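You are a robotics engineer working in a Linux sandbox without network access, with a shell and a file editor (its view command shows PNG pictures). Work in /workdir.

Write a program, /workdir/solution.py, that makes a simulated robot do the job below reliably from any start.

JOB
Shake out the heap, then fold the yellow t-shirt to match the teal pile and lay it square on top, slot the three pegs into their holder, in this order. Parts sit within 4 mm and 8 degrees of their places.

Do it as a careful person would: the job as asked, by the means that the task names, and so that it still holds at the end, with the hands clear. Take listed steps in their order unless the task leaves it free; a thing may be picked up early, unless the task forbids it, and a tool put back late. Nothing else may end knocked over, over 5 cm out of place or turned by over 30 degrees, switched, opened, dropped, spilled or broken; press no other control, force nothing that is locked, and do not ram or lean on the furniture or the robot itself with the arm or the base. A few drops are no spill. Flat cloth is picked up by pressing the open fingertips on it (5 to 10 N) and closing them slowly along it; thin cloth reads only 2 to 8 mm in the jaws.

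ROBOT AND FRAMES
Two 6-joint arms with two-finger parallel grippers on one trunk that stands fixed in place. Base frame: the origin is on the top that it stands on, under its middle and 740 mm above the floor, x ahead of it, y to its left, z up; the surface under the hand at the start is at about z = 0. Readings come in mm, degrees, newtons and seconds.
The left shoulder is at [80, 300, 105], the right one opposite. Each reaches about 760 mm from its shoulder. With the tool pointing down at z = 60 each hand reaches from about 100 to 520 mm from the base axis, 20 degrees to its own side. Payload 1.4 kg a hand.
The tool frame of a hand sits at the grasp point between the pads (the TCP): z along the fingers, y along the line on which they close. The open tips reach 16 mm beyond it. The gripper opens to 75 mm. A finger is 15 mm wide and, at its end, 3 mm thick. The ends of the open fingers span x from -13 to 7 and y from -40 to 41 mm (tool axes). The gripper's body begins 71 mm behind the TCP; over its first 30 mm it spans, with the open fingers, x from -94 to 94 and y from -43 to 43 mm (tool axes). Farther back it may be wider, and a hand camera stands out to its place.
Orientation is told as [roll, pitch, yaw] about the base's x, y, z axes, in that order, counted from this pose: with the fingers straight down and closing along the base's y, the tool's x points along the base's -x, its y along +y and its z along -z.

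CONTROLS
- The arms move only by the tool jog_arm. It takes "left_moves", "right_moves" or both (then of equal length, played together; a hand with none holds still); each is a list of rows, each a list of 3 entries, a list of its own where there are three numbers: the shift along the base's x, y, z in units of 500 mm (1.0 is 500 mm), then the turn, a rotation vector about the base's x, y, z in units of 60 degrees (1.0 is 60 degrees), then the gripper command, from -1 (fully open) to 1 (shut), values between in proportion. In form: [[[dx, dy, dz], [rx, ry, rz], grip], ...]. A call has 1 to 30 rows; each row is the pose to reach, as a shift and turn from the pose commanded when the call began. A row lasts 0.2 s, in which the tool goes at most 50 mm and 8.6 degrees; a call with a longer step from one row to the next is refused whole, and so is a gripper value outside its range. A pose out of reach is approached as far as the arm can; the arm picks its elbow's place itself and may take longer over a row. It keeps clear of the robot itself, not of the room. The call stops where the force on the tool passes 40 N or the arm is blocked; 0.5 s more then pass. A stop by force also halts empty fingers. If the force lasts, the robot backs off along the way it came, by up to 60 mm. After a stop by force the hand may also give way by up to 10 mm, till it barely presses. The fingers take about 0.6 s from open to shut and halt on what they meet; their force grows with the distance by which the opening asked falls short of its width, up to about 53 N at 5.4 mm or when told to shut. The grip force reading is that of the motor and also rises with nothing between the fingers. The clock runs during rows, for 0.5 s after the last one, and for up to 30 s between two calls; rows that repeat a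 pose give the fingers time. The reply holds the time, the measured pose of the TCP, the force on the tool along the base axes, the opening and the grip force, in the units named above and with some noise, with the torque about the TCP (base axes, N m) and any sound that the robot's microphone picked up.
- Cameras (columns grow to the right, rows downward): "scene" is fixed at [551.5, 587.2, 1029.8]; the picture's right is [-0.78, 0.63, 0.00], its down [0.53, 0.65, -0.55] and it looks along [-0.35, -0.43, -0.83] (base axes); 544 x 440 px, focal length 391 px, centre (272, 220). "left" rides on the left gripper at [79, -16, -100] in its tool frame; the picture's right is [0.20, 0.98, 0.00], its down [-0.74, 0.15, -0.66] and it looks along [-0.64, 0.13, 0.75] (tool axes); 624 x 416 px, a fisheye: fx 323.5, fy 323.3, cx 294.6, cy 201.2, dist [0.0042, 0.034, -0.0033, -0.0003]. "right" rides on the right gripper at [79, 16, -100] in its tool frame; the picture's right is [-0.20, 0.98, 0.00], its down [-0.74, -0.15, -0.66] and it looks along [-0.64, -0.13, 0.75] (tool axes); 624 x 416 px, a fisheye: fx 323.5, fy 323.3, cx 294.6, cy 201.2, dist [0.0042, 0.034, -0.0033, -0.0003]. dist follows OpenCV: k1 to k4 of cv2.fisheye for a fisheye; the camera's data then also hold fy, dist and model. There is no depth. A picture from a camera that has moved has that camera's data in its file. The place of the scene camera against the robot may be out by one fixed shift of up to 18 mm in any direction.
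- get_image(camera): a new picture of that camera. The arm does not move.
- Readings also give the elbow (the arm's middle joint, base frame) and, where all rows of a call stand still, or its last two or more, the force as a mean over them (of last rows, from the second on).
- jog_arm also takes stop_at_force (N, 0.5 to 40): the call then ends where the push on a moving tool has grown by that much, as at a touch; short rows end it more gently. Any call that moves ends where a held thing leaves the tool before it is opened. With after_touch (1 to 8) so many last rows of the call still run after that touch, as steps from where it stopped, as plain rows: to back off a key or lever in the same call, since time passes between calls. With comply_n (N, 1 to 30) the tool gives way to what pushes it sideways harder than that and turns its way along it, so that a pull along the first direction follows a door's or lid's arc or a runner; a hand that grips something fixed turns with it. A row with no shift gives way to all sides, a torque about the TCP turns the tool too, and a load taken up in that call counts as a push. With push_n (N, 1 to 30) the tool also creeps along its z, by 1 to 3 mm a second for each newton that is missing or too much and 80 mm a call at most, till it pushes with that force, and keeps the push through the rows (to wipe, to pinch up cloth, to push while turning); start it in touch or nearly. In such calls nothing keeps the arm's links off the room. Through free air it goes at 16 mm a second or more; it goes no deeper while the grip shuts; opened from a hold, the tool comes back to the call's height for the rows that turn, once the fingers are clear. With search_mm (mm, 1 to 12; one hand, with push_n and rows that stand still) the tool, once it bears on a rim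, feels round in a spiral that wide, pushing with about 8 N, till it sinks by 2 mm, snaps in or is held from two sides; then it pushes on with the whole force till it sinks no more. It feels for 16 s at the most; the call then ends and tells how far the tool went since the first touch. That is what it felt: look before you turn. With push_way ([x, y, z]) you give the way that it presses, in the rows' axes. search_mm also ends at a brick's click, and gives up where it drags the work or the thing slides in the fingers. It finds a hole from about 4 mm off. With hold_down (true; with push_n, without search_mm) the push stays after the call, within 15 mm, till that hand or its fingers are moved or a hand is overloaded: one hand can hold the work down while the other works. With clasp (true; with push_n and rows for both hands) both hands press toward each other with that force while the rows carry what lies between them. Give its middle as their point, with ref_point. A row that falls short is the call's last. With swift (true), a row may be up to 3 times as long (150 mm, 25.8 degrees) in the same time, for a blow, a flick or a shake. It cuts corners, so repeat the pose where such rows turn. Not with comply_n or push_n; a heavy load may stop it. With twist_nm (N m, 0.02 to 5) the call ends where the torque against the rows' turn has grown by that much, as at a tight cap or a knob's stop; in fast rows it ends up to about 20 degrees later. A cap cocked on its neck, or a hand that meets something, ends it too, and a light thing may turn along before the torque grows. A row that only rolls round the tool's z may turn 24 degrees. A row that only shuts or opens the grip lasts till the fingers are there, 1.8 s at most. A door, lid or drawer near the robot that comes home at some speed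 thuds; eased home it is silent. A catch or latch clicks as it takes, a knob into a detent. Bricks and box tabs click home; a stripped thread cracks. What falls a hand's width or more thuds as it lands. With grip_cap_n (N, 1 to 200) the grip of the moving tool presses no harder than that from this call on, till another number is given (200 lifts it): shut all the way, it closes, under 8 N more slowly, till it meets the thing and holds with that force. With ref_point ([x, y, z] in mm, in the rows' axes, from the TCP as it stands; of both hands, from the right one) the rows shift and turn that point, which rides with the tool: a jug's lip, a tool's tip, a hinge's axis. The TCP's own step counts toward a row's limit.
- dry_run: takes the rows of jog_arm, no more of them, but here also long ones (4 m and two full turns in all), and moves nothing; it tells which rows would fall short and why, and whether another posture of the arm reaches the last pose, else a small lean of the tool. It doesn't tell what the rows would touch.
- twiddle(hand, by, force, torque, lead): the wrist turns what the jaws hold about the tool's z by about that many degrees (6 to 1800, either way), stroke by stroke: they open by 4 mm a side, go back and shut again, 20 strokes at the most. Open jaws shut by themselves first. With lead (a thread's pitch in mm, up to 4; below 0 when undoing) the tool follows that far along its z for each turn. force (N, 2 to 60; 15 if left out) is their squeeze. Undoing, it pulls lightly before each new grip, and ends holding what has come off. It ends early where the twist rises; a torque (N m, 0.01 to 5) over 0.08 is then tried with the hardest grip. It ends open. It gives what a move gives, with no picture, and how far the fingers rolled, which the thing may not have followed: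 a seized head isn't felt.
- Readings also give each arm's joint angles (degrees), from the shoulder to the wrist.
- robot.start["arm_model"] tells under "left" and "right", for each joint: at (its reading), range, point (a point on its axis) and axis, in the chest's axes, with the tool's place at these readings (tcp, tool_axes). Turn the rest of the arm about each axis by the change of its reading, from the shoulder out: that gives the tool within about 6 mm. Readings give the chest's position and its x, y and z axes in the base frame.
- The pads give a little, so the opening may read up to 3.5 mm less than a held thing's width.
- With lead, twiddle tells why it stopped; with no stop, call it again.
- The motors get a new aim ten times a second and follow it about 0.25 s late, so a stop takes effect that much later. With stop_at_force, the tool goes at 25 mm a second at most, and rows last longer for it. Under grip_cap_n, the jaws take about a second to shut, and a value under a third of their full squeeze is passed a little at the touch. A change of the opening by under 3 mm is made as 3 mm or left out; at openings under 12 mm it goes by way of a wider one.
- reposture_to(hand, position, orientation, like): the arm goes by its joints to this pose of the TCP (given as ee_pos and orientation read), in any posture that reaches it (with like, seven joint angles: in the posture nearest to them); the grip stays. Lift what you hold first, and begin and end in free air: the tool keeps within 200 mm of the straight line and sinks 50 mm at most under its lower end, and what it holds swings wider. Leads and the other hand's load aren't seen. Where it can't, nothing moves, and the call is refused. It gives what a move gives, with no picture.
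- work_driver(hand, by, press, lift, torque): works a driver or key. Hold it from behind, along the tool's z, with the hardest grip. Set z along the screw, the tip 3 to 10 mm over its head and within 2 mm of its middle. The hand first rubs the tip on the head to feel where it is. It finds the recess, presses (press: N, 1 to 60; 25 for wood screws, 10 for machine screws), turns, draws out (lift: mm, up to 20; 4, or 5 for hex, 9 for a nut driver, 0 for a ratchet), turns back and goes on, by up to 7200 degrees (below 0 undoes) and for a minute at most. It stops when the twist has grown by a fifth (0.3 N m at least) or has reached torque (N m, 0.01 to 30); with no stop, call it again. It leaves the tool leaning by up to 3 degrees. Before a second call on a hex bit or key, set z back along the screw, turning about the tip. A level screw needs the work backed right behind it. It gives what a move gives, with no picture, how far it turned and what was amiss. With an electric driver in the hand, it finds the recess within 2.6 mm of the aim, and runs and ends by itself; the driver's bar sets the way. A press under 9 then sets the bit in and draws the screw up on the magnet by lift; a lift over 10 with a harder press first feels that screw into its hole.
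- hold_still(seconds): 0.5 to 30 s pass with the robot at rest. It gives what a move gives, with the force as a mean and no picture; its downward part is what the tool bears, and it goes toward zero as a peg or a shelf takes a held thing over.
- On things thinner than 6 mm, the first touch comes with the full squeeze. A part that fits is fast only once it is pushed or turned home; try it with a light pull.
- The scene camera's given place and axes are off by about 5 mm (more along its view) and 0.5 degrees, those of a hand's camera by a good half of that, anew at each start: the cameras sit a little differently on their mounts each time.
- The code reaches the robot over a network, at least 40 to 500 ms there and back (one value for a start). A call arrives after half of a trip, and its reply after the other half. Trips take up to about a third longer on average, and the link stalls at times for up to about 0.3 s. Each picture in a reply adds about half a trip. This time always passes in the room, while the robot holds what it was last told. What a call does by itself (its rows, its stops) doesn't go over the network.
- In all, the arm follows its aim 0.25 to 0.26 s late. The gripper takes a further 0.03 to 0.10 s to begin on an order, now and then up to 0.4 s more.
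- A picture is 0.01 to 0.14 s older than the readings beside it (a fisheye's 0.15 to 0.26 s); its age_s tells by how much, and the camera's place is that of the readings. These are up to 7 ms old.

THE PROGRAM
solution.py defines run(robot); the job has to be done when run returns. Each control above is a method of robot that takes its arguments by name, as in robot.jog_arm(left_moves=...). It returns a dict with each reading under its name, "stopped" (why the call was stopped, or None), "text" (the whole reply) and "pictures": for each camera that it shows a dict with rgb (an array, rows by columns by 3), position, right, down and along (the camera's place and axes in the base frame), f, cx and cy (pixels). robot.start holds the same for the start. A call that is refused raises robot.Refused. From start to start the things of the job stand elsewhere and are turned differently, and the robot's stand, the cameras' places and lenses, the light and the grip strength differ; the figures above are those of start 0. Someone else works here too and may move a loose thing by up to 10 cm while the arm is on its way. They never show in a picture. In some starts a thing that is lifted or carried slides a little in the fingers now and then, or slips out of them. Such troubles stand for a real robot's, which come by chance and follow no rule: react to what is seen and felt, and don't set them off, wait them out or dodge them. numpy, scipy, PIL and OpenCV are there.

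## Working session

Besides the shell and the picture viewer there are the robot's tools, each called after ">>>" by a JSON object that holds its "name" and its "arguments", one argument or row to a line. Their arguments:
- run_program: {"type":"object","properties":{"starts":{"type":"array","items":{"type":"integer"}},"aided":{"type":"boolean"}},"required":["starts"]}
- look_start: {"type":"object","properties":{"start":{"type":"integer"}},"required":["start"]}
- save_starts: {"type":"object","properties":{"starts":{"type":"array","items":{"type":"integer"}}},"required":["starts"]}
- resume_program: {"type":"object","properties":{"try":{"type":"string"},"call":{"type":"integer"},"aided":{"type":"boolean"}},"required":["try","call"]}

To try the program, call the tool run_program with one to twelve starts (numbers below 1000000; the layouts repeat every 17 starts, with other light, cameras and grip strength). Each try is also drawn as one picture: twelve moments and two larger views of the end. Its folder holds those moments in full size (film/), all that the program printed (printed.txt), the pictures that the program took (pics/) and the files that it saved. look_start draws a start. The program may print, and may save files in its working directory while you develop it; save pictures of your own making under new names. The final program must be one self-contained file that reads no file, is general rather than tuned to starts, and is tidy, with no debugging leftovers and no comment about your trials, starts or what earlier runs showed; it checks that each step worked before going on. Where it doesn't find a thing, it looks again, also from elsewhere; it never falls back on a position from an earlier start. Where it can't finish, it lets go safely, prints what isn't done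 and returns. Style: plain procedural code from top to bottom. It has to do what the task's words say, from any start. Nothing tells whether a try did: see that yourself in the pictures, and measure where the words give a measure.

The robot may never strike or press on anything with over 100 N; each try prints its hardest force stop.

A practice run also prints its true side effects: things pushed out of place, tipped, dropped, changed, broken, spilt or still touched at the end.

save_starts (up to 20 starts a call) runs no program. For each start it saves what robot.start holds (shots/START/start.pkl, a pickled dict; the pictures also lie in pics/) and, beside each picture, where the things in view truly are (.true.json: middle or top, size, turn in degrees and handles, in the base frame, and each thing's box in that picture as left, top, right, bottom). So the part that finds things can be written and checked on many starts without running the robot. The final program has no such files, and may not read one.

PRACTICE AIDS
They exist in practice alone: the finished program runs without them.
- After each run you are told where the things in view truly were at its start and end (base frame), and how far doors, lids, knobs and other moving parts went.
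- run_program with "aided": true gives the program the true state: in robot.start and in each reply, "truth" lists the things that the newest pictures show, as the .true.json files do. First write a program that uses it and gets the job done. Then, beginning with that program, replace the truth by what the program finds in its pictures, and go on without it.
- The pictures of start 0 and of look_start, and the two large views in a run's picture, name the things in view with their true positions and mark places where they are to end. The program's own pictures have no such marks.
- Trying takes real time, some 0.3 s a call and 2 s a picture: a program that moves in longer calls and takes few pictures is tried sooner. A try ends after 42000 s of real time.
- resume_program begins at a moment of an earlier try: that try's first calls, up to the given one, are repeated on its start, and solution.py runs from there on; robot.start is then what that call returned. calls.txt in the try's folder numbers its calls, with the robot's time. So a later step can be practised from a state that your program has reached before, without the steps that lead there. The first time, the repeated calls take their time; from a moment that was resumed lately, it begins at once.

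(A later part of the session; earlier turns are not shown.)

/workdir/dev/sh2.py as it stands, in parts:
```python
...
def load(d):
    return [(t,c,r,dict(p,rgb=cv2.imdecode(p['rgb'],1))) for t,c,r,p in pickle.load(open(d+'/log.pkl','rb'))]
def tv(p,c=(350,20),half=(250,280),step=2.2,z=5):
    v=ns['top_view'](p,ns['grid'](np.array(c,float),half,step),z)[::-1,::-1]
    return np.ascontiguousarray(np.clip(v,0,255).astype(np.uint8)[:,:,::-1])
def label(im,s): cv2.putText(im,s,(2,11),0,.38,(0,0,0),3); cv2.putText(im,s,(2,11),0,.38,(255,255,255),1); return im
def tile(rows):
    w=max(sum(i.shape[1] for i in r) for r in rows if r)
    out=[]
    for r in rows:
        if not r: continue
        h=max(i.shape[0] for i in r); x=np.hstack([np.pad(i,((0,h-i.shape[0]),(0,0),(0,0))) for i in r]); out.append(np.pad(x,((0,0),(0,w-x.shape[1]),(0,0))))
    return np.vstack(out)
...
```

>>> {"name": "run_program", "arguments": {
  "starts": [1,4,8,13,15,16,18,21,25,2,3,5],
  "aided": true
}}

```text
start 1: the program ran to its end; ended at 281 s after 197 calls; force stops 0; side effects: tee board was pushed out of place; picture: runs/014_start1/film.png
truly, at the start (base frame, mm): yellow t-shirt middle [347.0, 174.0, 33.0], its own corners (two of the hem, then the upper outer ends) [[412.0, 177.0, 2.0], [357.0, 179.0, 1.0], [319.0, 272.0, 1.0], [404.0, 96.0, 6.0]], the middle of its top edge [265.0, 180.0, 2.0], 20% lying open; peg holder middle [500.0, -392.0, 8.0], turned 86.0 degrees; red peg middle [501.0, -587.0, 17.0], turned 93.0 degrees; red peg middle [498.0, -540.0, 17.0], turned 93.0 degrees; red peg middle [496.0, -493.0, 17.0], turned 93.0 degrees; folded teal t-shirt middle [275.0, -494.0, 39.0], turned 96.0 degrees; folded teal t-shirt middle [274.0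, -501.0, 18.0], turned 93.0 degrees; laundry board middle [278.0, -497.0, 4.0], turned 95.0 degrees; checked napkin middle [223.0, -722.0, 25.0], its own corners [[254.0, -725.0, 1.0], [195.0, -649.0, 5.0], [148.0, -725.0, 39.0], [313.0, -754.0, 2.0]], 20% lying open; clothes peg board middle [498.0, -540.0, 4.0], turned 93.0 degrees
truly, at the end (base frame, mm): yellow t-shirt middle [319.0, -514.0, 71.0], its own corners (two of the hem, then the upper outer ends) [[206.0, -583.0, 52.0], [340.0, -540.0, 51.0], [310.0, -441.0, 51.0], [354.0, -525.0, 84.0]], the middle of its top edge [233.0, -539.0, 52.0], 27% lying open; peg holder middle [500.0, -392.0, 8.0], turned 86.0 degrees; red peg middle [501.0, -587.0, 17.0], turned 93.0 degrees; red peg middle [498.0, -540.0, 17.0], turned 93.0 degrees; red peg middle [496.0, -493.0, 17.0], turned 93.0 degrees; folded teal t-shirt middle [285.0, -505.0, 39.0], turned 90.0 degrees; folded teal t-shirt middle [288.0, -503.0, 15.0], turned 88.0 degrees; checked napkin middle [223.0, -721.0, 20.0], its own corners [[253.0, -724.0, 1.0], [196.0, -646.0, 5.0], [153.0, -728.0, 45.0], [313.0, -754.0, 2.0]], 19% lying open; laundry board middle [296.0, -416.0, 4.0], turned 96.0 degrees; clothes peg board middle [498.0, -540.0, 4.0], turned 93.0 degrees

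start 4: the program ran to its end; ended at 222 s after 209 calls; force stops 0; side effects: none; picture: runs/014_start4/film.png
truly, at the start (base frame, mm): yellow t-shirt middle [347.0, 174.0, 33.0], its own corners (two of the hem, then the upper outer ends) [[412.0, 177.0, 2.0], [357.0, 179.0, 1.0], [319.0, 272.0, 1.0], [404.0, 96.0, 6.0]], the middle of its top edge [265.0, 180.0, 2.0], 20% lying open; peg holder middle [497.0, -395.0, 8.0], turned 90.0 degrees; red peg middle [499.0, -588.0, 17.0], turned 90.0 degrees; red peg middle [499.0, -541.0, 17.0], turned 90.0 degrees; red peg middle [499.0, -494.0, 17.0], turned 90.0 degrees; folded teal t-shirt middle [277.0, -469.0, 39.0], turned 95.0 degrees; folded teal t-shirt middle [276.0, -475.0, 18.0], turned 93.0 degrees; laundry board middle [280.0, -471.0, 4.0], turned 94.0 degrees; checked napkin middle [223.0, -722.0, 25.0], its own corners [[254.0, -725.0, 1.0], [195.0, -649.0, 5.0], [148.0, -725.0, 39.0], [313.0, -754.0, 2.0]], 20% lying open; clothes peg board middle [499.0, -541.0, 4.0], turned 90.0 degrees
truly, at the end (base frame, mm): yellow t-shirt middle [344.0, -379.0, 43.0], its own corners (two of the hem, then the upper outer ends) [[388.0, -304.0, 2.0], [412.0, -248.0, 7.0], [338.0, -397.0, 55.0], [357.0, -461.0, 51.0]], the middle of its top edge [224.0, -430.0, 51.0], 40% lying open; peg holder middle [497.0, -395.0, 8.0], turned 90.0 degrees; red peg middle [499.0, -588.0, 17.0], turned 90.0 degrees; red peg middle [499.0, -541.0, 17.0], turned 90.0 degrees; red peg middle [499.0, -494.0, 17.0], turned 90.0 degrees; folded teal t-shirt middle [270.0, -439.0, 39.0], turned 94.0 degrees; folded teal t-shirt middle [270.0, -438.0, 18.0], turned 85.0 degrees; laundry board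 middle [266.0, -448.0, 4.0], turned 81.0 degrees; checked napkin middle [225.0, -721.0, 22.0], its own corners [[254.0, -725.0, 1.0], [195.0, -648.0, 6.0], [156.0, -730.0, 44.0], [313.0, -754.0, 2.0]], 20% lying open

start 8: the program ran to its end; ended at 97 s after 94 calls; force stops 2, the hardest at 55 N; side effects: tee is still touched; picture: runs/014_start8/film.png
truly, at the start (base frame, mm): yellow t-shirt middle [347.0, 174.0, 33.0], its own corners (two of the hem, then the upper outer ends) [[412.0, 177.0, 2.0], [357.0, 179.0, 1.0], [319.0, 272.0, 1.0], [404.0, 96.0, 6.0]], the middle of its top edge [265.0, 180.0, 2.0], 20% lying open; peg holder middle [497.0, -396.0, 8.0], turned 86.0 degrees; red peg middle [497.0, -587.0, 17.0], turned 90.0 degrees; red peg middle [497.0, -540.0, 17.0], turned 90.0 degrees; red peg middle [497.0, -493.0, 17.0], turned 90.0 degrees; folded teal t-shirt middle [284.0, -476.0, 39.0], turned 95.0 degrees; folded teal t-shirt middle [283.0, -482.0, 18.0], turned 92.0 degrees; laundry board middle [287.0, -479.0, 4.0], turned 93.0 degrees; checked napkin middle [223.0, -722.0, 25.0], its own corners [[254.0, -725.0, 1.0], [195.0, -649.0, 5.0], [148.0, -725.0, 39.0], [313.0, -754.0, 2.0]], 20% lying open; clothes peg board middle [497.0, -540.0, 4.0], turned 90.0 degrees
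truly, at the end (base frame, mm): yellow t-shirt middle [399.0, 30.0, 5.0], its own corners (two of the hem, then the upper outer ends) [[181.0, -83.0, 15.0], [177.0, 179.0, 10.0], [546.0, 197.0, 1.0], [496.0, -86.0, 11.0]], the middle of its top edge [590.0, 29.0, 2.0], 86% lying open; peg holder middle [497.0, -396.0, 8.0], turned 86.0 degrees; red peg middle [497.0, -587.0, 17.0], turned 90.0 degrees; red peg middle [497.0, -540.0, 17.0], turned 90.0 degrees; red peg middle [497.0, -493.0, 17.0], turned 90.0 degrees; folded teal t-shirt middle [284.0, -476.0, 39.0], turned 95.0 degrees; laundry board middle [287.0, -479.0, 4.0], turned 93.0 degrees; folded teal t-shirt middle [283.0, -482.0, 18.0], turned 92.0 degrees
STOPPED the cloth slipped from the fingers

start 13: the program ran to its end; ended at 259 s after 196 calls; force stops 0; side effects: tee board was pushed out of place; picture: runs/014_start13/film.png
truly, at the start (base frame, mm): yellow t-shirt middle [347.0, 174.0, 33.0], its own corners (two of the hem, then the upper outer ends) [[412.0, 177.0, 2.0], [357.0, 179.0, 1.0], [319.0, 272.0, 1.0], [404.0, 96.0, 6.0]], the middle of its top edge [265.0, 180.0, 2.0], 20% lying open; peg holder middle [505.0, -397.0, 8.0], turned 88.0 degrees; red peg middle [489.0, -597.0, 17.0], turned 89.0 degrees; red peg middle [489.0, -550.0, 17.0], turned 89.0 degrees; red peg middle [490.0, -503.0, 17.0], turned 89.0 degrees; folded teal t-shirt middle [279.0, -495.0, 39.0], turned 89.0 degrees; folded teal t-shirt middle [280.0, -497.0, 18.0], turned 87.0 degrees; laundry board middle [281.0, -498.0, 4.0], turned 88.0 degrees; checked napkin middle [223.0, -722.0, 25.0], its own corners [[254.0, -725.0, 1.0], [195.0, -649.0, 5.0], [148.0, -725.0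, 39.0], [313.0, -754.0, 2.0]], 20% lying open; clothes peg board middle [489.0, -550.0, 4.0], turned 89.0 degrees
truly, at the end (base frame, mm): yellow t-shirt middle [265.0, -499.0, 71.0], its own corners (two of the hem, then the upper outer ends) [[155.0, -505.0, 72.0], [268.0, -557.0, 51.0], [287.0, -450.0, 51.0], [320.0, -491.0, 80.0]], the middle of its top edge [162.0, -504.0, 78.0], 23% lying open; peg holder middle [505.0, -397.0, 8.0], turned 88.0 degrees; red peg middle [489.0, -597.0, 17.0], turned 89.0 degrees; red peg middle [489.0, -550.0, 17.0], turned 89.0 degrees; red peg middle [490.0, -503.0, 17.0], turned 89.0 degrees; folded teal t-shirt middle [239.0, -480.0, 39.0], turned 80.0 degrees; folded teal t-shirt middle [241.0, -478.0, 15.0], turned 77.0 degrees; laundry board middle [260.0, -403.0, 4.0], turned 78.0 degrees; checked napkin middle [224.0, -721.0, 23.0], its own corners [[254.0, -725.0, 1.0], [195.0, -649.0, 5.0], [151.0, -727.0, 42.0], [313.0, -754.0, 2.0]], 19% lying open

start 15: the program ran to its end; ended at 216 s after 188 calls; force stops 0; side effects: none; picture: runs/014_start15/film.png
truly, at the start (base frame, mm): yellow t-shirt middle [347.0, 174.0, 33.0], its own corners (two of the hem, then the upper outer ends) [[412.0, 177.0, 2.0], [357.0, 179.0, 1.0], [319.0, 272.0, 1.0], [404.0, 96.0, 6.0]], the middle of its top edge [265.0, 180.0, 2.0], 20% lying open; peg holder middle [497.0, -395.0, 8.0], turned 90.0 degrees; red peg middle [497.0, -587.0, 17.0], turned 90.0 degrees; red peg middle [497.0, -540.0, 17.0], turned 90.0 degrees; red peg middle [497.0, -493.0, 17.0], turned 90.0 degrees; folded teal t-shirt middle [290.0, -496.0, 39.0], turned 89.0 degrees; folded teal t-shirt middle [291.0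, -498.0, 18.0], turned 87.0 degrees; laundry board middle [292.0, -499.0, 4.0], turned 88.0 degrees; checked napkin middle [223.0, -722.0, 25.0], its own corners [[254.0, -725.0, 1.0], [195.0, -649.0, 5.0], [148.0, -725.0, 39.0], [313.0, -754.0, 2.0]], 20% lying open; clothes peg board middle [497.0, -540.0, 4.0], turned 90.0 degrees
truly, at the end (base frame, mm): yellow t-shirt middle [329.0, -482.0, 57.0], its own corners (two of the hem, then the upper outer ends) [[442.0, -412.0, 15.0], [272.0, -441.0, 57.0], [305.0, -478.0, 51.0], [292.0, -601.0, 9.0]], the middle of its top edge [195.0, -482.0, 51.0], 35% lying open; peg holder middle [497.0, -395.0, 8.0], turned 90.0 degrees; red peg middle [497.0, -587.0, 17.0], turned 90.0 degrees; red peg middle [497.0, -540.0, 17.0], turned 90.0 degrees; red peg middle [497.0, -493.0, 17.0], turned 90.0 degrees; folded teal t-shirt middle [288.0, -484.0, 39.0], turned 83.0 degrees; checked napkin middle [224.0, -721.0, 21.0], its own corners [[254.0, -725.0, 1.0], [194.0, -648.0, 5.0], [153.0, -729.0, 43.0], [313.0, -754.0, 2.0]], 19% lying open; folded teal t-shirt middle [290.0, -478.0, 18.0], turned 82.0 degrees; laundry board middle [289.0, -498.0, 4.0], turned 85.0 degrees

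start 16: the program ran to its end; ended at 229 s after 229 calls; force stops 0; side effects: none; picture: runs/014_start16/film.png
truly, at the start (base frame, mm): yellow t-shirt middle [347.0, 174.0, 33.0], its own corners (two of the hem, then the upper outer ends) [[412.0, 177.0, 2.0], [357.0, 179.0, 1.0], [319.0, 272.0, 1.0], [404.0, 96.0, 6.0]], the middle of its top edge [265.0, 180.0, 2.0], 20% lying open; peg holder middle [497.0, -395.0, 8.0], turned 90.0 degrees; red peg middle [507.0, -586.0, 17.0], turned 89.0 degrees; red peg middle [508.0, -539.0, 17.0], turned 89.0 degrees; red peg middle [508.0, -492.0, 17.0], turned 89.0 degrees; folded teal t-shirt middle [274.0, -451.0, 39.0], turned 97.0 degrees; folded teal t-shirt middle [274.0, -458.0, 18.0], turned 95.0 degrees; laundry board middle [278.0, -453.0, 4.0], turned 96.0 degrees; checked napkin middle [223.0, -722.0, 25.0], its own corners [[254.0, -725.0, 1.0], [195.0, -649.0, 5.0], [148.0, -725.0, 39.0], [313.0, -754.0, 2.0]], 20% lying open; clothes peg board middle [508.0, -539.0, 4.0], turned 89.0 degrees
truly, at the end (base frame, mm): yellow t-shirt middle [322.0, -483.0, 43.0], its own corners (two of the hem, then the upper outer ends) [[395.0, -477.0, 22.0], [434.0, -463.0, 23.0], [261.0, -404.0, 52.0], [299.0, -573.0, 9.0]], the middle of its top edge [240.0, -464.0, 51.0], 40% lying open; peg holder middle [497.0, -395.0, 8.0], turned 90.0 degrees; red peg middle [507.0, -586.0, 17.0], turned 89.0 degrees; red peg middle [508.0, -539.0, 17.0], turned 89.0 degrees; red peg middle [508.0, -492.0, 17.0], turned 89.0 degrees; folded teal t-shirt middle [259.0, -450.0, 39.0], turned 81.0 degrees; folded teal t-shirt middle [267.0, -446.0, 18.0], turned 80.0 degrees; laundry board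 middle [271.0, -465.0, 4.0], turned 81.0 degrees; checked napkin middle [225.0, -722.0, 22.0], its own corners [[253.0, -725.0, 1.0], [195.0, -648.0, 7.0], [157.0, -735.0, 44.0], [313.0, -754.0, 2.0]], 19% lying open; clothes peg board middle [508.0, -539.0, 4.0], turned 89.0 degrees

start 18: the program ran to its end; ended at 238 s after 199 calls; force stops 0; side effects: tee board was pushed out of place; picture: runs/014_start18/film.png
truly, at the start (base frame, mm): yellow t-shirt middle [347.0, 174.0, 33.0], its own corners (two of the hem, then the upper outer ends) [[412.0, 177.0, 2.0], [357.0, 179.0, 1.0], [319.0, 272.0, 1.0], [404.0, 96.0, 6.0]], the middle of its top edge [265.0, 180.0, 2.0], 20% lying open; peg holder middle [500.0, -392.0, 8.0], turned 86.0 degrees; red peg middle [501.0, -587.0, 17.0], turned 93.0 degrees; red peg middle [498.0, -540.0, 17.0], turned 93.0 degrees; red peg middle [496.0, -493.0, 17.0], turned 93.0 degrees; folded teal t-shirt middle [275.0, -494.0, 39.0], turned 96.0 degrees; folded teal t-shirt middle [274.0, -501.0, 18.0], turned 93.0 degrees; laundry board middle [278.0, -497.0, 4.0], turned 95.0 degrees; checked napkin middle [223.0, -722.0, 25.0], its own corners [[254.0, -725.0, 1.0], [195.0, -649.0, 5.0], [148.0, -725.0, 39.0], [313.0, -754.0, 2.0]], 20% lying open; clothes peg board middle [498.0, -540.0, 4.0], turned 93.0 degrees
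truly, at the end (base frame, mm): yellow t-shirt middle [316.0, -505.0, 41.0], its own corners (two of the hem, then the upper outer ends) [[256.0, -480.0, 50.0], [403.0, -387.0, 14.0], [303.0, -460.0, 56.0], [310.0, -603.0, 8.0]], the middle of its top edge [176.0, -508.0, 50.0], 41% lying open; peg holder middle [500.0, -392.0, 8.0], turned 86.0 degrees; red peg middle [501.0, -587.0, 17.0], turned 93.0 degrees; red peg middle [498.0, -540.0, 17.0], turned 93.0 degrees; red peg middle [496.0, -493.0, 17.0], turned 93.0 degrees; folded teal t-shirt middle [272.0, -512.0, 36.0], turned 90.0 degrees; folded teal t-shirt middle [273.0, -503.0, 15.0], turned 86.0 degrees; checked napkin middle [225.0, -721.0, 18.0], its own corners [[252.0, -725.0, 1.0], [198.0, -644.0, 13.0], [159.0, -726.0, 51.0], [313.0, -753.0, 2.0]], 19% lying open; laundry board middle [280.0, -344.0, 4.0], turned 94.0 degrees; clothes peg board middle [498.0, -540.0, 4.0], turned 93.0 degrees

start 21: the program ran to its end; ended at 115 s after 115 calls; force stops 1, the hardest at 40 N; side effects: none; picture: runs/014_start21/film.png
truly, at the start (base frame, mm): yellow t-shirt middle [347.0, 174.0, 33.0], its own corners (two of the hem, then the upper outer ends) [[412.0, 177.0, 2.0], [357.0, 179.0, 1.0], [319.0, 272.0, 1.0], [404.0, 96.0, 6.0]], the middle of its top edge [265.0, 180.0, 2.0], 20% lying open; peg holder middle [497.0, -395.0, 8.0], turned 90.0 degrees; red peg middle [499.0, -588.0, 17.0], turned 90.0 degrees; red peg middle [499.0, -541.0, 17.0], turned 90.0 degrees; red peg middle [499.0, -494.0, 17.0], turned 90.0 degrees; folded teal t-shirt middle [277.0, -469.0, 39.0], turned 95.0 degrees; folded teal t-shirt middle [276.0, -475.0, 18.0], turned 93.0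 degrees; laundry board middle [280.0, -471.0, 4.0], turned 94.0 degrees; checked napkin middle [223.0, -722.0, 25.0], its own corners [[254.0, -725.0, 1.0], [195.0, -649.0, 5.0], [148.0, -725.0, 39.0], [313.0, -754.0, 2.0]], 20% lying open; clothes peg board middle [499.0, -541.0, 4.0], turned 90.0 degrees
truly, at the end (base frame, mm): yellow t-shirt middle [385.0, 22.0, 10.0], its own corners (two of the hem, then the upper outer ends) [[180.0, -39.0, 20.0], [185.0, 46.0, 37.0], [459.0, 28.0, 30.0], [522.0, 54.0, 11.0]], the middle of its top edge [572.0, 23.0, 2.0], 45% lying open; peg holder middle [497.0, -395.0, 8.0], turned 90.0 degrees; red peg middle [499.0, -588.0, 17.0], turned 90.0 degrees; red peg middle [499.0, -541.0, 17.0], turned 90.0 degrees; red peg middle [499.0, -494.0, 17.0], turned 90.0 degrees; folded teal t-shirt middle [277.0, -469.0, 39.0], turned 95.0 degrees; laundry board middle [280.0, -471.0, 4.0], turned 94.0 degrees; folded teal t-shirt middle [276.0, -475.0, 18.0], turned 93.0 degrees
STOPPED the cloth slipped from the fingers

start 25: the program ran to its end; ended at 244 s after 237 calls; force stops 0; side effects: none; picture: runs/014_start25/film.png
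truly, at the start (base frame, mm): yellow t-shirt middle [347.0, 174.0, 33.0], its own corners (two of the hem, then the upper outer ends) [[412.0, 177.0, 2.0], [357.0, 179.0, 1.0], [319.0, 272.0, 1.0], [404.0, 96.0, 6.0]], the middle of its top edge [265.0, 180.0, 2.0], 20% lying open; peg holder middle [497.0, -396.0, 8.0], turned 86.0 degrees; red peg middle [497.0, -587.0, 17.0], turned 90.0 degrees; red peg middle [497.0, -540.0, 17.0], turned 90.0 degrees; red peg middle [497.0, -493.0, 17.0], turned 90.0 degrees; folded teal t-shirt middle [284.0, -476.0, 39.0], turned 95.0 degrees; folded teal t-shirt middle [283.0, -482.0, 18.0], turned 92.0 degrees; laundry board middle [287.0, -479.0, 4.0], turned 93.0 degrees; checked napkin middle [223.0, -722.0, 25.0], its own corners [[254.0, -725.0, 1.0], [195.0, -649.0, 5.0], [148.0, -725.0, 39.0], [313.0, -754.0, 2.0]], 20% lying open; clothes peg board middle [497.0, -540.0, 4.0], turned 90.0 degrees
truly, at the end (base frame, mm): yellow t-shirt middle [294.0, -486.0, 68.0], its own corners (two of the hem, then the upper outer ends) [[411.0, -426.0, 10.0], [247.0, -380.0, 51.0], [321.0, -499.0, 69.0], [277.0, -560.0, 9.0]], the middle of its top edge [283.0, -495.0, 53.0], 25% lying open; peg holder middle [497.0, -396.0, 8.0], turned 86.0 degrees; red peg middle [497.0, -587.0, 17.0], turned 90.0 degrees; red peg middle [497.0, -540.0, 17.0], turned 90.0 degrees; red peg middle [497.0, -493.0, 17.0], turned 90.0 degrees; folded teal t-shirt middle [271.0, -460.0, 39.0], turned 92.0 degrees; folded teal t-shirt middle [273.0, -462.0, 18.0], turned 89.0 degrees; laundry board middle [286.0, -476.0, 4.0], turned 93.0 degrees; checked napkin middle [225.0, -722.0, 24.0], its own corners [[254.0, -725.0, 1.0], [195.0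, -649.0, 5.0], [155.0, -731.0, 45.0], [313.0, -754.0, 2.0]], 19% lying open

start 2: the program ran to its end; ended at 117 s after 91 calls; force stops 0; side effects: tee is still touched; picture: runs/014_start2/film.png
truly, at the start (base frame, mm): yellow t-shirt middle [357.0, 186.0, 33.0], its own corners (two of the hem, then the upper outer ends) [[292.0, 183.0, 2.0], [347.0, 181.0, 1.0], [385.0, 88.0, 1.0], [300.0, 264.0, 6.0]], the middle of its top edge [439.0, 180.0, 2.0], 20% lying open; peg holder middle [494.0, -391.0, 8.0], turned 91.0 degrees; red peg middle [490.0, -585.0, 17.0], turned 87.0 degrees; red peg middle [493.0, -538.0, 17.0], turned 87.0 degrees; red peg middle [495.0, -491.0, 17.0], turned 87.0 degrees; folded teal t-shirt middle [284.0, -519.0, 39.0], turned 90.0 degrees; folded teal t-shirt middle [285.0, -522.0, 18.0], turned 88.0 degrees; laundry board middle [287.0, -522.0, 4.0], turned 89.0 degrees; checked napkin middle [223.0, -722.0, 25.0], its own corners [[254.0, -725.0, 1.0], [195.0, -649.0, 5.0], [148.0, -725.0, 39.0], [313.0, -754.0, 2.0]], 20% lying open; clothes peg board middle [493.0, -538.0, 4.0], turned 87.0 degrees
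truly, at the end (base frame, mm): yellow t-shirt middle [371.0, 120.0, 9.0], its own corners (two of the hem, then the upper outer ends) [[219.0, -26.0, 1.0], [499.0, -57.0, 5.0], [518.0, 77.0, 9.0], [226.0, 283.0, 12.0]], the middle of its top edge [389.0, 135.0, 2.0], 64% lying open; peg holder middle [494.0, -391.0, 8.0], turned 91.0 degrees; red peg middle [490.0, -585.0, 17.0], turned 87.0 degrees; red peg middle [493.0, -538.0, 17.0], turned 87.0 degrees; red peg middle [495.0, -491.0, 17.0], turned 87.0 degrees
STOPPED the fingers do not get hold of the cloth

start 3: the program ran to its end; ended at 82 s after 71 calls; force stops 0; side effects: tee is still touched; picture: runs/014_start3/film.png
truly, at the start (base frame, mm): yellow t-shirt middle [357.0, 186.0, 33.0], its own corners (two of the hem, then the upper outer ends) [[292.0, 183.0, 2.0], [347.0, 181.0, 1.0], [385.0, 88.0, 1.0], [300.0, 264.0, 6.0]], the middle of its top edge [439.0, 180.0, 2.0], 20% lying open; peg holder middle [493.0, -392.0, 8.0], turned 84.0 degrees; red peg middle [497.0, -587.0, 17.0], turned 90.0 degrees; red peg middle [497.0, -540.0, 17.0], turned 90.0 degrees; red peg middle [497.0, -493.0, 17.0], turned 90.0 degrees; folded teal t-shirt middle [282.0, -498.0, 39.0], turned 91.0 degrees; folded teal t-shirt middle [284.0, -501.0, 18.0], turned 89.0 degrees; laundry board middle [285.0, -501.0, 4.0], turned 90.0 degrees; checked napkin middle [223.0, -722.0, 25.0], its own corners [[254.0, -725.0, 1.0], [195.0, -649.0, 5.0], [148.0, -725.0, 39.0], [313.0, -754.0, 2.0]], 20% lying open; clothes peg board middle [497.0, -540.0, 4.0], turned 90.0 degrees; goods board middle [282.0, 325.0, -236.0], turned 90.0 degrees; seeder beak board middle [257.0, -625.0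, -232.0], turned 90.0 degrees; cup board middle [337.0, 130.0, -225.0], turned 90.0 degrees; seeder cover board middle [257.0, -365.0, -230.0], turned 90.0 degrees
truly, at the end (base frame, mm): yellow t-shirt middle [429.0, -69.0, 113.0], its own corners (two of the hem, then the upper outer ends) [[450.0, -112.0, 394.0], [437.0, -185.0, 107.0], [476.0, 61.0, 1.0], [460.0, -140.0, 38.0]], the middle of its top edge [391.0, -56.0, 4.0], 21% lying open; peg holder middle [493.0, -392.0, 8.0], turned 84.0 degrees; red peg middle [497.0, -587.0, 17.0], turned 90.0 degrees; red peg middle [497.0, -540.0, 17.0], turned 90.0 degrees; red peg middle [497.0, -493.0, 17.0], turned 90.0 degrees
STOPPED the cloth slipped from the fingers

start 5: the program ran to its end; ended at 180 s after 151 calls; force stops 0; side effects: tee is still touched; picture: runs/014_start5/film.png
truly, at the start (base frame, mm): yellow t-shirt middle [357.0, 186.0, 33.0], its own corners (two of the hem, then the upper outer ends) [[292.0, 183.0, 2.0], [347.0, 181.0, 1.0], [385.0, 88.0, 1.0], [300.0, 264.0, 6.0]], the middle of its top edge [439.0, 180.0, 2.0], 20% lying open; peg holder middle [497.0, -395.0, 8.0], turned 90.0 degrees; red peg middle [505.0, -593.0, 17.0], turned 95.0 degrees; red peg middle [500.0, -546.0, 17.0], turned 95.0 degrees; red peg middle [496.0, -500.0, 17.0], turned 95.0 degrees; folded teal t-shirt middle [282.0, -486.0, 39.0], turned 89.0 degrees; folded teal t-shirt middle [284.0, -488.0, 18.0], turned 87.0 degrees; laundry board middle [285.0, -489.0, 4.0], turned 88.0 degrees; checked napkin middle [223.0, -722.0, 25.0], its own corners [[254.0, -725.0, 1.0], [195.0, -649.0, 5.0], [148.0, -725.0, 39.0], [313.0, -754.0, 2.0]], 20% lying open;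 clothes peg board middle [500.0, -546.0, 4.0], turned 95.0 degrees
truly, at the end (base frame, mm): yellow t-shirt middle [362.0, 49.0, 8.0], its own corners (two of the hem, then the upper outer ends) [[162.0, -20.0, 18.0], [180.0, 92.0, 11.0], [476.0, 70.0, 13.0], [469.0, 45.0, 13.0]], the middle of its top edge [559.0, 36.0, 2.0], 55% lying open; peg holder middle [497.0, -395.0, 8.0], turned 90.0 degrees; red peg middle [505.0, -593.0, 17.0], turned 95.0 degrees; red peg middle [500.0, -546.0, 17.0], turned 95.0 degrees; red peg middle [496.0, -500.0, 17.0], turned 95.0 degrees
STOPPED the cloth slipped from the fingers
```

```bash
cd /workdir; STEP=2.6 C=370,20 H=250,270 python3 dev/sh2.py /tmp/a.jpg '^(see_shirt_scene|turn_over.see)' runs/014_start{1,4,8,13,15,16} ; STEP=2.6 C=370,20 H=250,270 python3 dev/sh2.py /tmp/b.jpg '^(see_shirt_scene|turn_over.see)' runs/014_start{18,21,25,2,3,5}; grep -h -E "^#" runs/014_start1/log.txt | tail -1
```

```text
#196 park.fly.go t 280.4 wall 5128  
```

View /tmp/a.jpg

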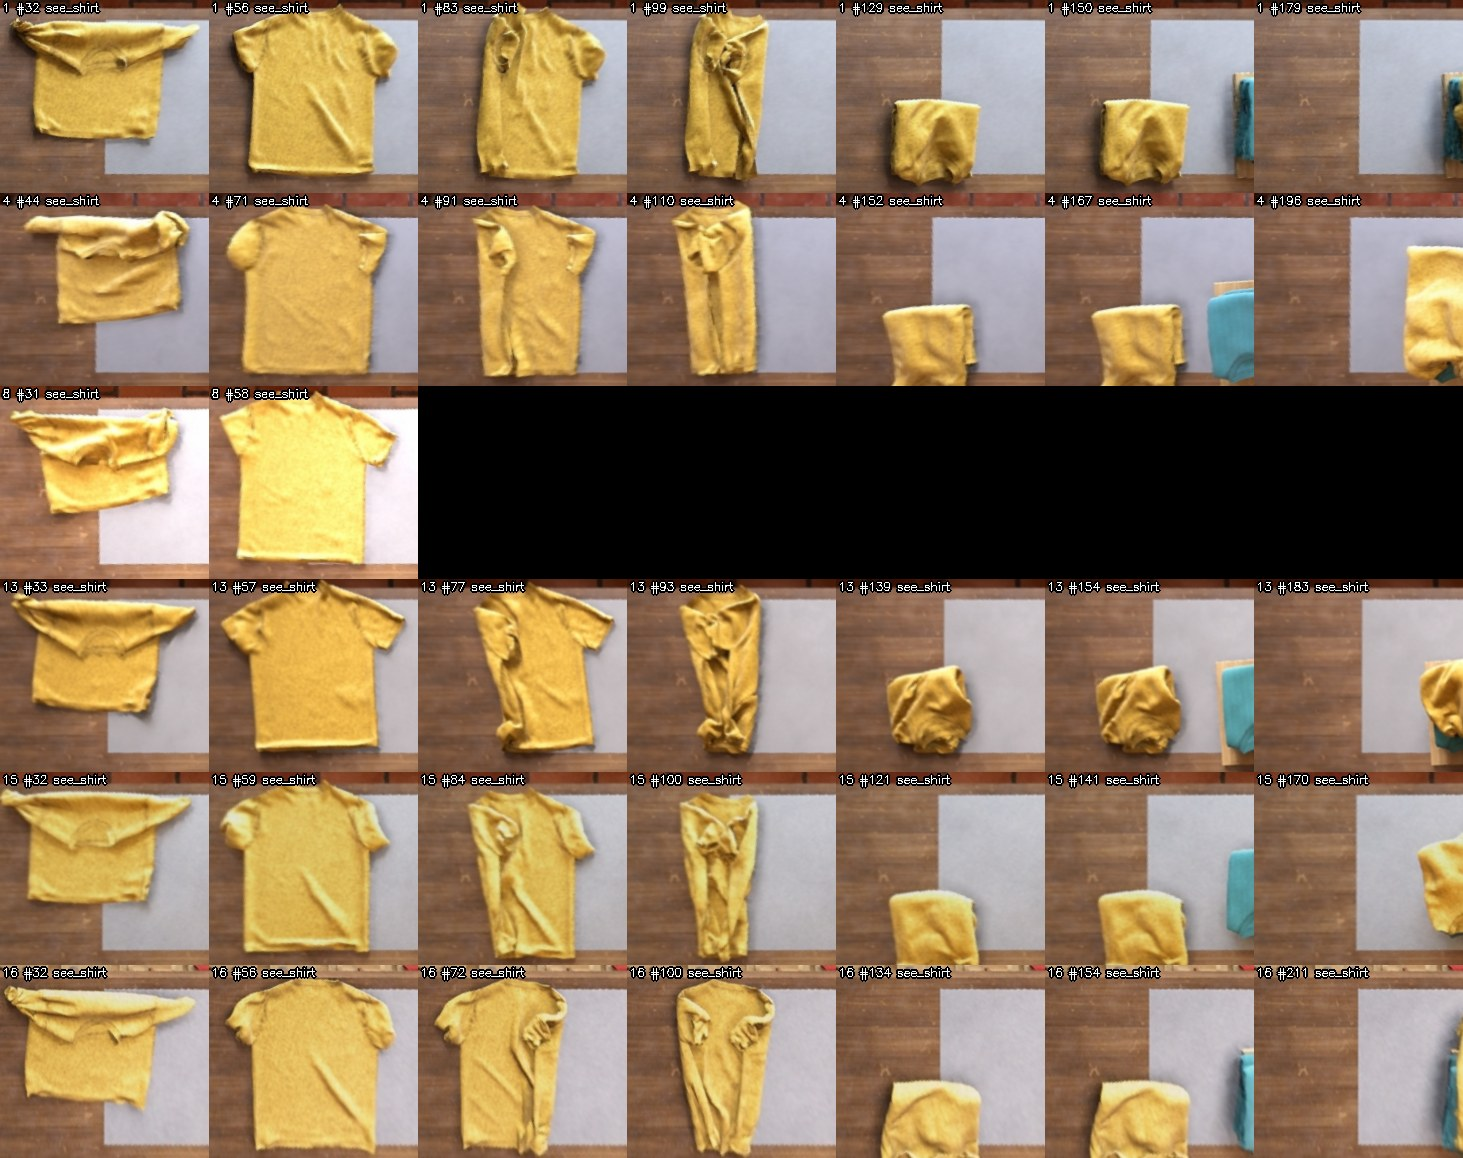

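View /tmp/b.jpg

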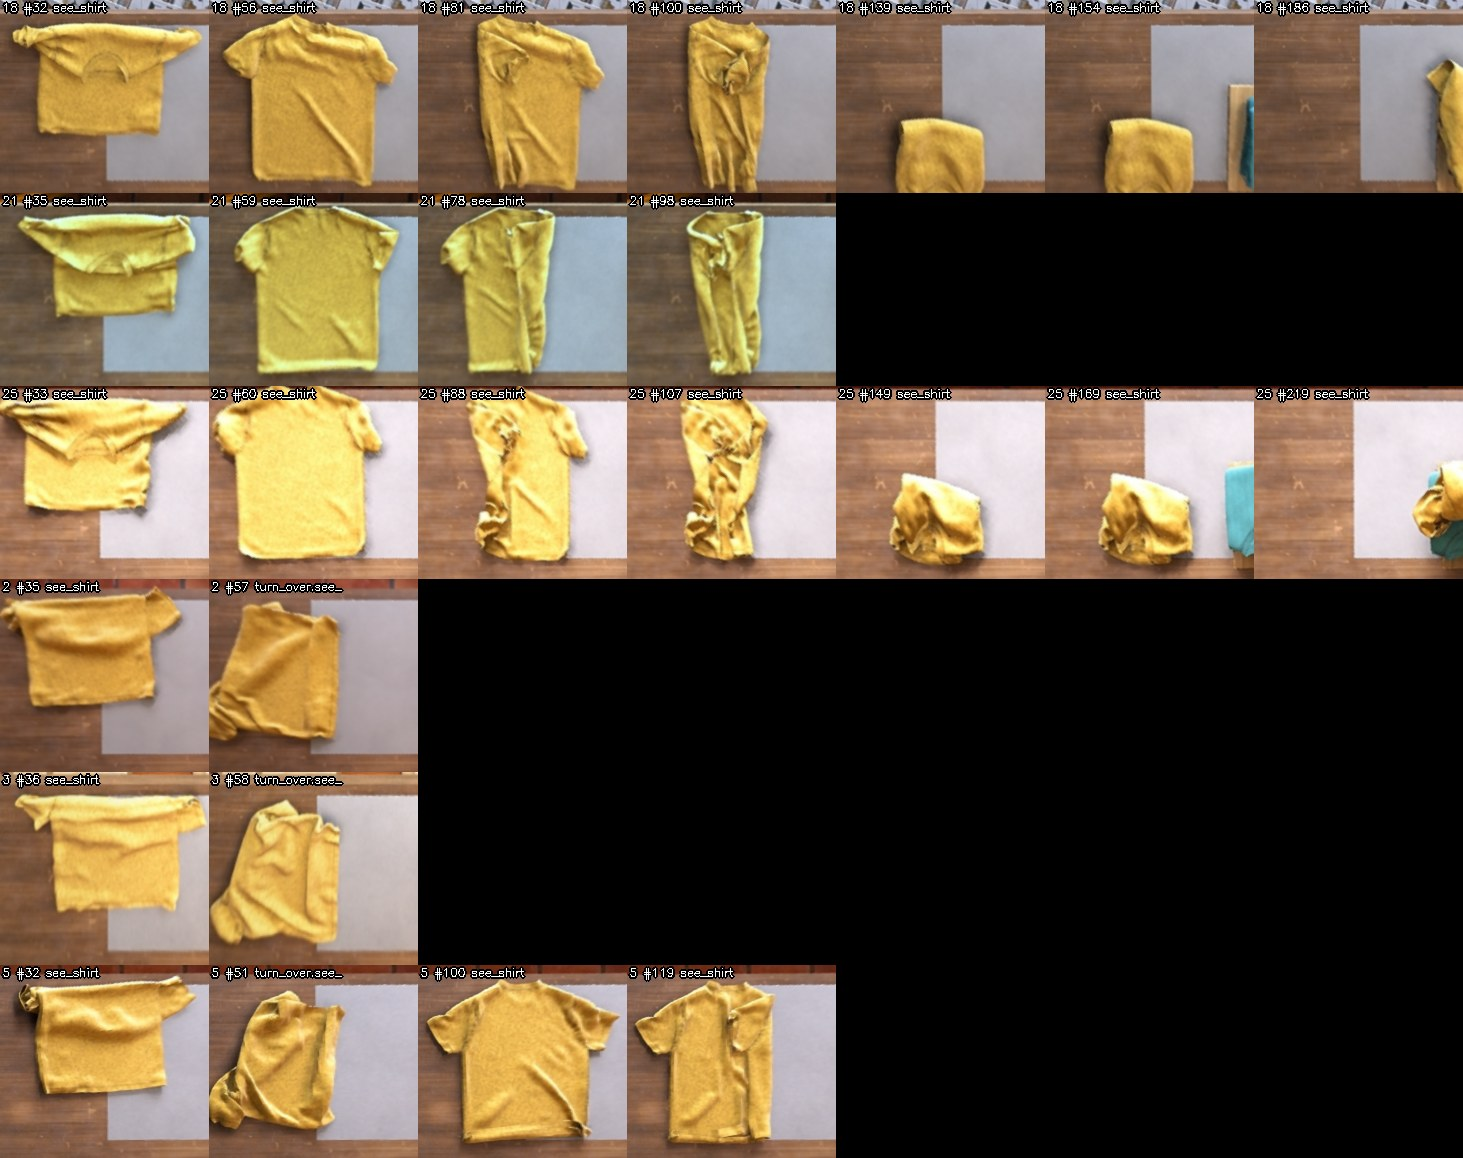

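```bash
cd /workdir; ls runs/014_start1/*.jpg | sed 's/.*\///' | tr '\n' ' '; cat > /tmp/t.py <<'E'
import sys; sys.path.insert(0,'/workdir/dev')
from sh2 import *
rows=[];row=[]
for i in (1,4,13,15,16,18,21,25):
    L=load(f'runs/014_start{i}')
    S=[e for e in L if e[0].startswith('survey')]
    t,c,r,p=S[2]
    row.append(label(tv(p,(370,25),(240,135),0.75,12),f'{i} strip'))
    if len(row)==4: rows.append(row); row=[]
cv2.imwrite('/tmp/a.jpg',tile(rows),[1,88])
rows=[];row=[]
for i in (1,4,13,15,16,18,25):
    L=load(f'runs/014_start{i}')
    S=[e for e in L if e[0].startswith('survey')]
    t,c,r,p=S[3]
    row.append(label(tv(p,(230,25),(170,145),0.8,18),f'{i} packet'))
    if len(row)==4: rows.append(row); row=[]
rows.append(row)
cv2.imwrite('/tmp/b.jpg',tile(rows),[1,88])
E
python3 /tmp/t.py
```

```text
v002_see_pile_scene.jpg v004_take_heap.see_shirt_scene.jpg v007_take_heap.look_down_left.jpg v009_take_heap.take.pinch_left.jpg v010_take_heap.take.pinch_right.jpg v012_take_heap.take.pinch_left.jpg v013_take_heap.take.pinch_right.jpg v025_shake_and_lay.let_go_left.jpg v026_shake_and_lay.let_go_right.jpg v029_shake_and_lay.let_go_left.jpg v030_shake_and_lay.let_go_right.jpg v032_see_shirt_scene.jpg v035_survey.look_down_left.jpg v037_take_hem.take.pinch_left.jpg v038_take_hem.take.pinch_right.jpg v040_take_hem.take.pinch_left.jpg v041_take_hem.take.pinch_right.jpg v044_lay_by_hem_scene.jpg v046_lay_by_hem.let_go_left.jpg v047_lay_by_hem.let_go_right.jpg v050_lay_by_hem.let_go_left.jpg v051_lay_by_hem.let_go_right.jpg v054_survey.look_down_left.jpg v056_see_shirt_scene.jpg v058_fold_side.take.pinch_left.jpg v059_fold_side.take.pinch_right.jpg v061_fold_side.take.pinch_left.jpg v062_fold_side.take.pinch_right.jpg v064_fold_side.take.let_go_right.jpg v067_fold_side.take.let_go_right.jpg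 v069_fold_side.take.pinch_right.jpg v071_fold_side.take.pinch_right.jpg v073_fold_side.take.pinch_right.jpg v076_fold_side.let_go_left.jpg v077_fold_side.let_go_right.jpg v080_fold_side.let_go_left.jpg v081_fold_side.let_go_right.jpg v083_see_shirt_scene.jpg v085_fold_side.take.pinch_right.jpg v086_fold_side.take.pinch_left.jpg v088_fold_side.take.pinch_right.jpg v089_fold_side.take.pinch_left.jpg v092_fold_side.let_go_left.jpg v093_fold_side.let_go_right.jpg v096_fold_side.let_go_left.jpg v097_fold_side.let_go_right.jpg v099_see_shirt_scene.jpg v102_survey.look_down_right.jpg v105_fold_in_half.take.pinch_left.jpg v106_fold_in_half.take.pinch_right.jpg v108_fold_in_half.take.pinch_left.jpg v109_fold_in_half.take.pinch_right.jpg v111_fold_in_half.take.let_go_left.jpg v114_fold_in_half.take.let_go_left.jpg v116_fold_in_half.take.pinch_left.jpg v118_fold_in_half.take.pinch_left.jpg v121_fold_in_half_scene.jpg v122_fold_in_half.let_go_left.jpg v123_fold_in_half.let_go_right.jpg v126_fold_in_half.let_go_left.jpg v127_fold_in_half.let_go_right.jpg v129_see_shirt_scene.jpg v132_survey.look_down_left.jpg v134_see_pile_scene.jpg v136_push_board_right.jpg v139_push_board_right.jpg v147_push_board_right.jpg v150_see_shirt_scene.jpg v151_see_pile_scene.jpg v153_stack_left.jpg v154_stack_right.jpg v156_stack.take.pinch_left.jpg v157_stack.take.pinch_right.jpg v159_stack.take.pinch_left.jpg v160_stack.take.pinch_right.jpg v163_stack_left.jpg v164_stack_right.jpg v165_stack_scene.jpg v167_stack_scene.jpg v169_stack.let_go_left.jpg v170_stack.let_go_right.jpg v173_stack.let_go_left.jpg v174_stack.let_go_right.jpg v177_survey.look_down_left.jpg v179_see_shirt_scene.jpg v181_push_board_right.jpg v184_push_board_right.jpg v191_push_board_right.jpg v195_survey.look_down_right.jpg v197_job_scene.jpg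 
```

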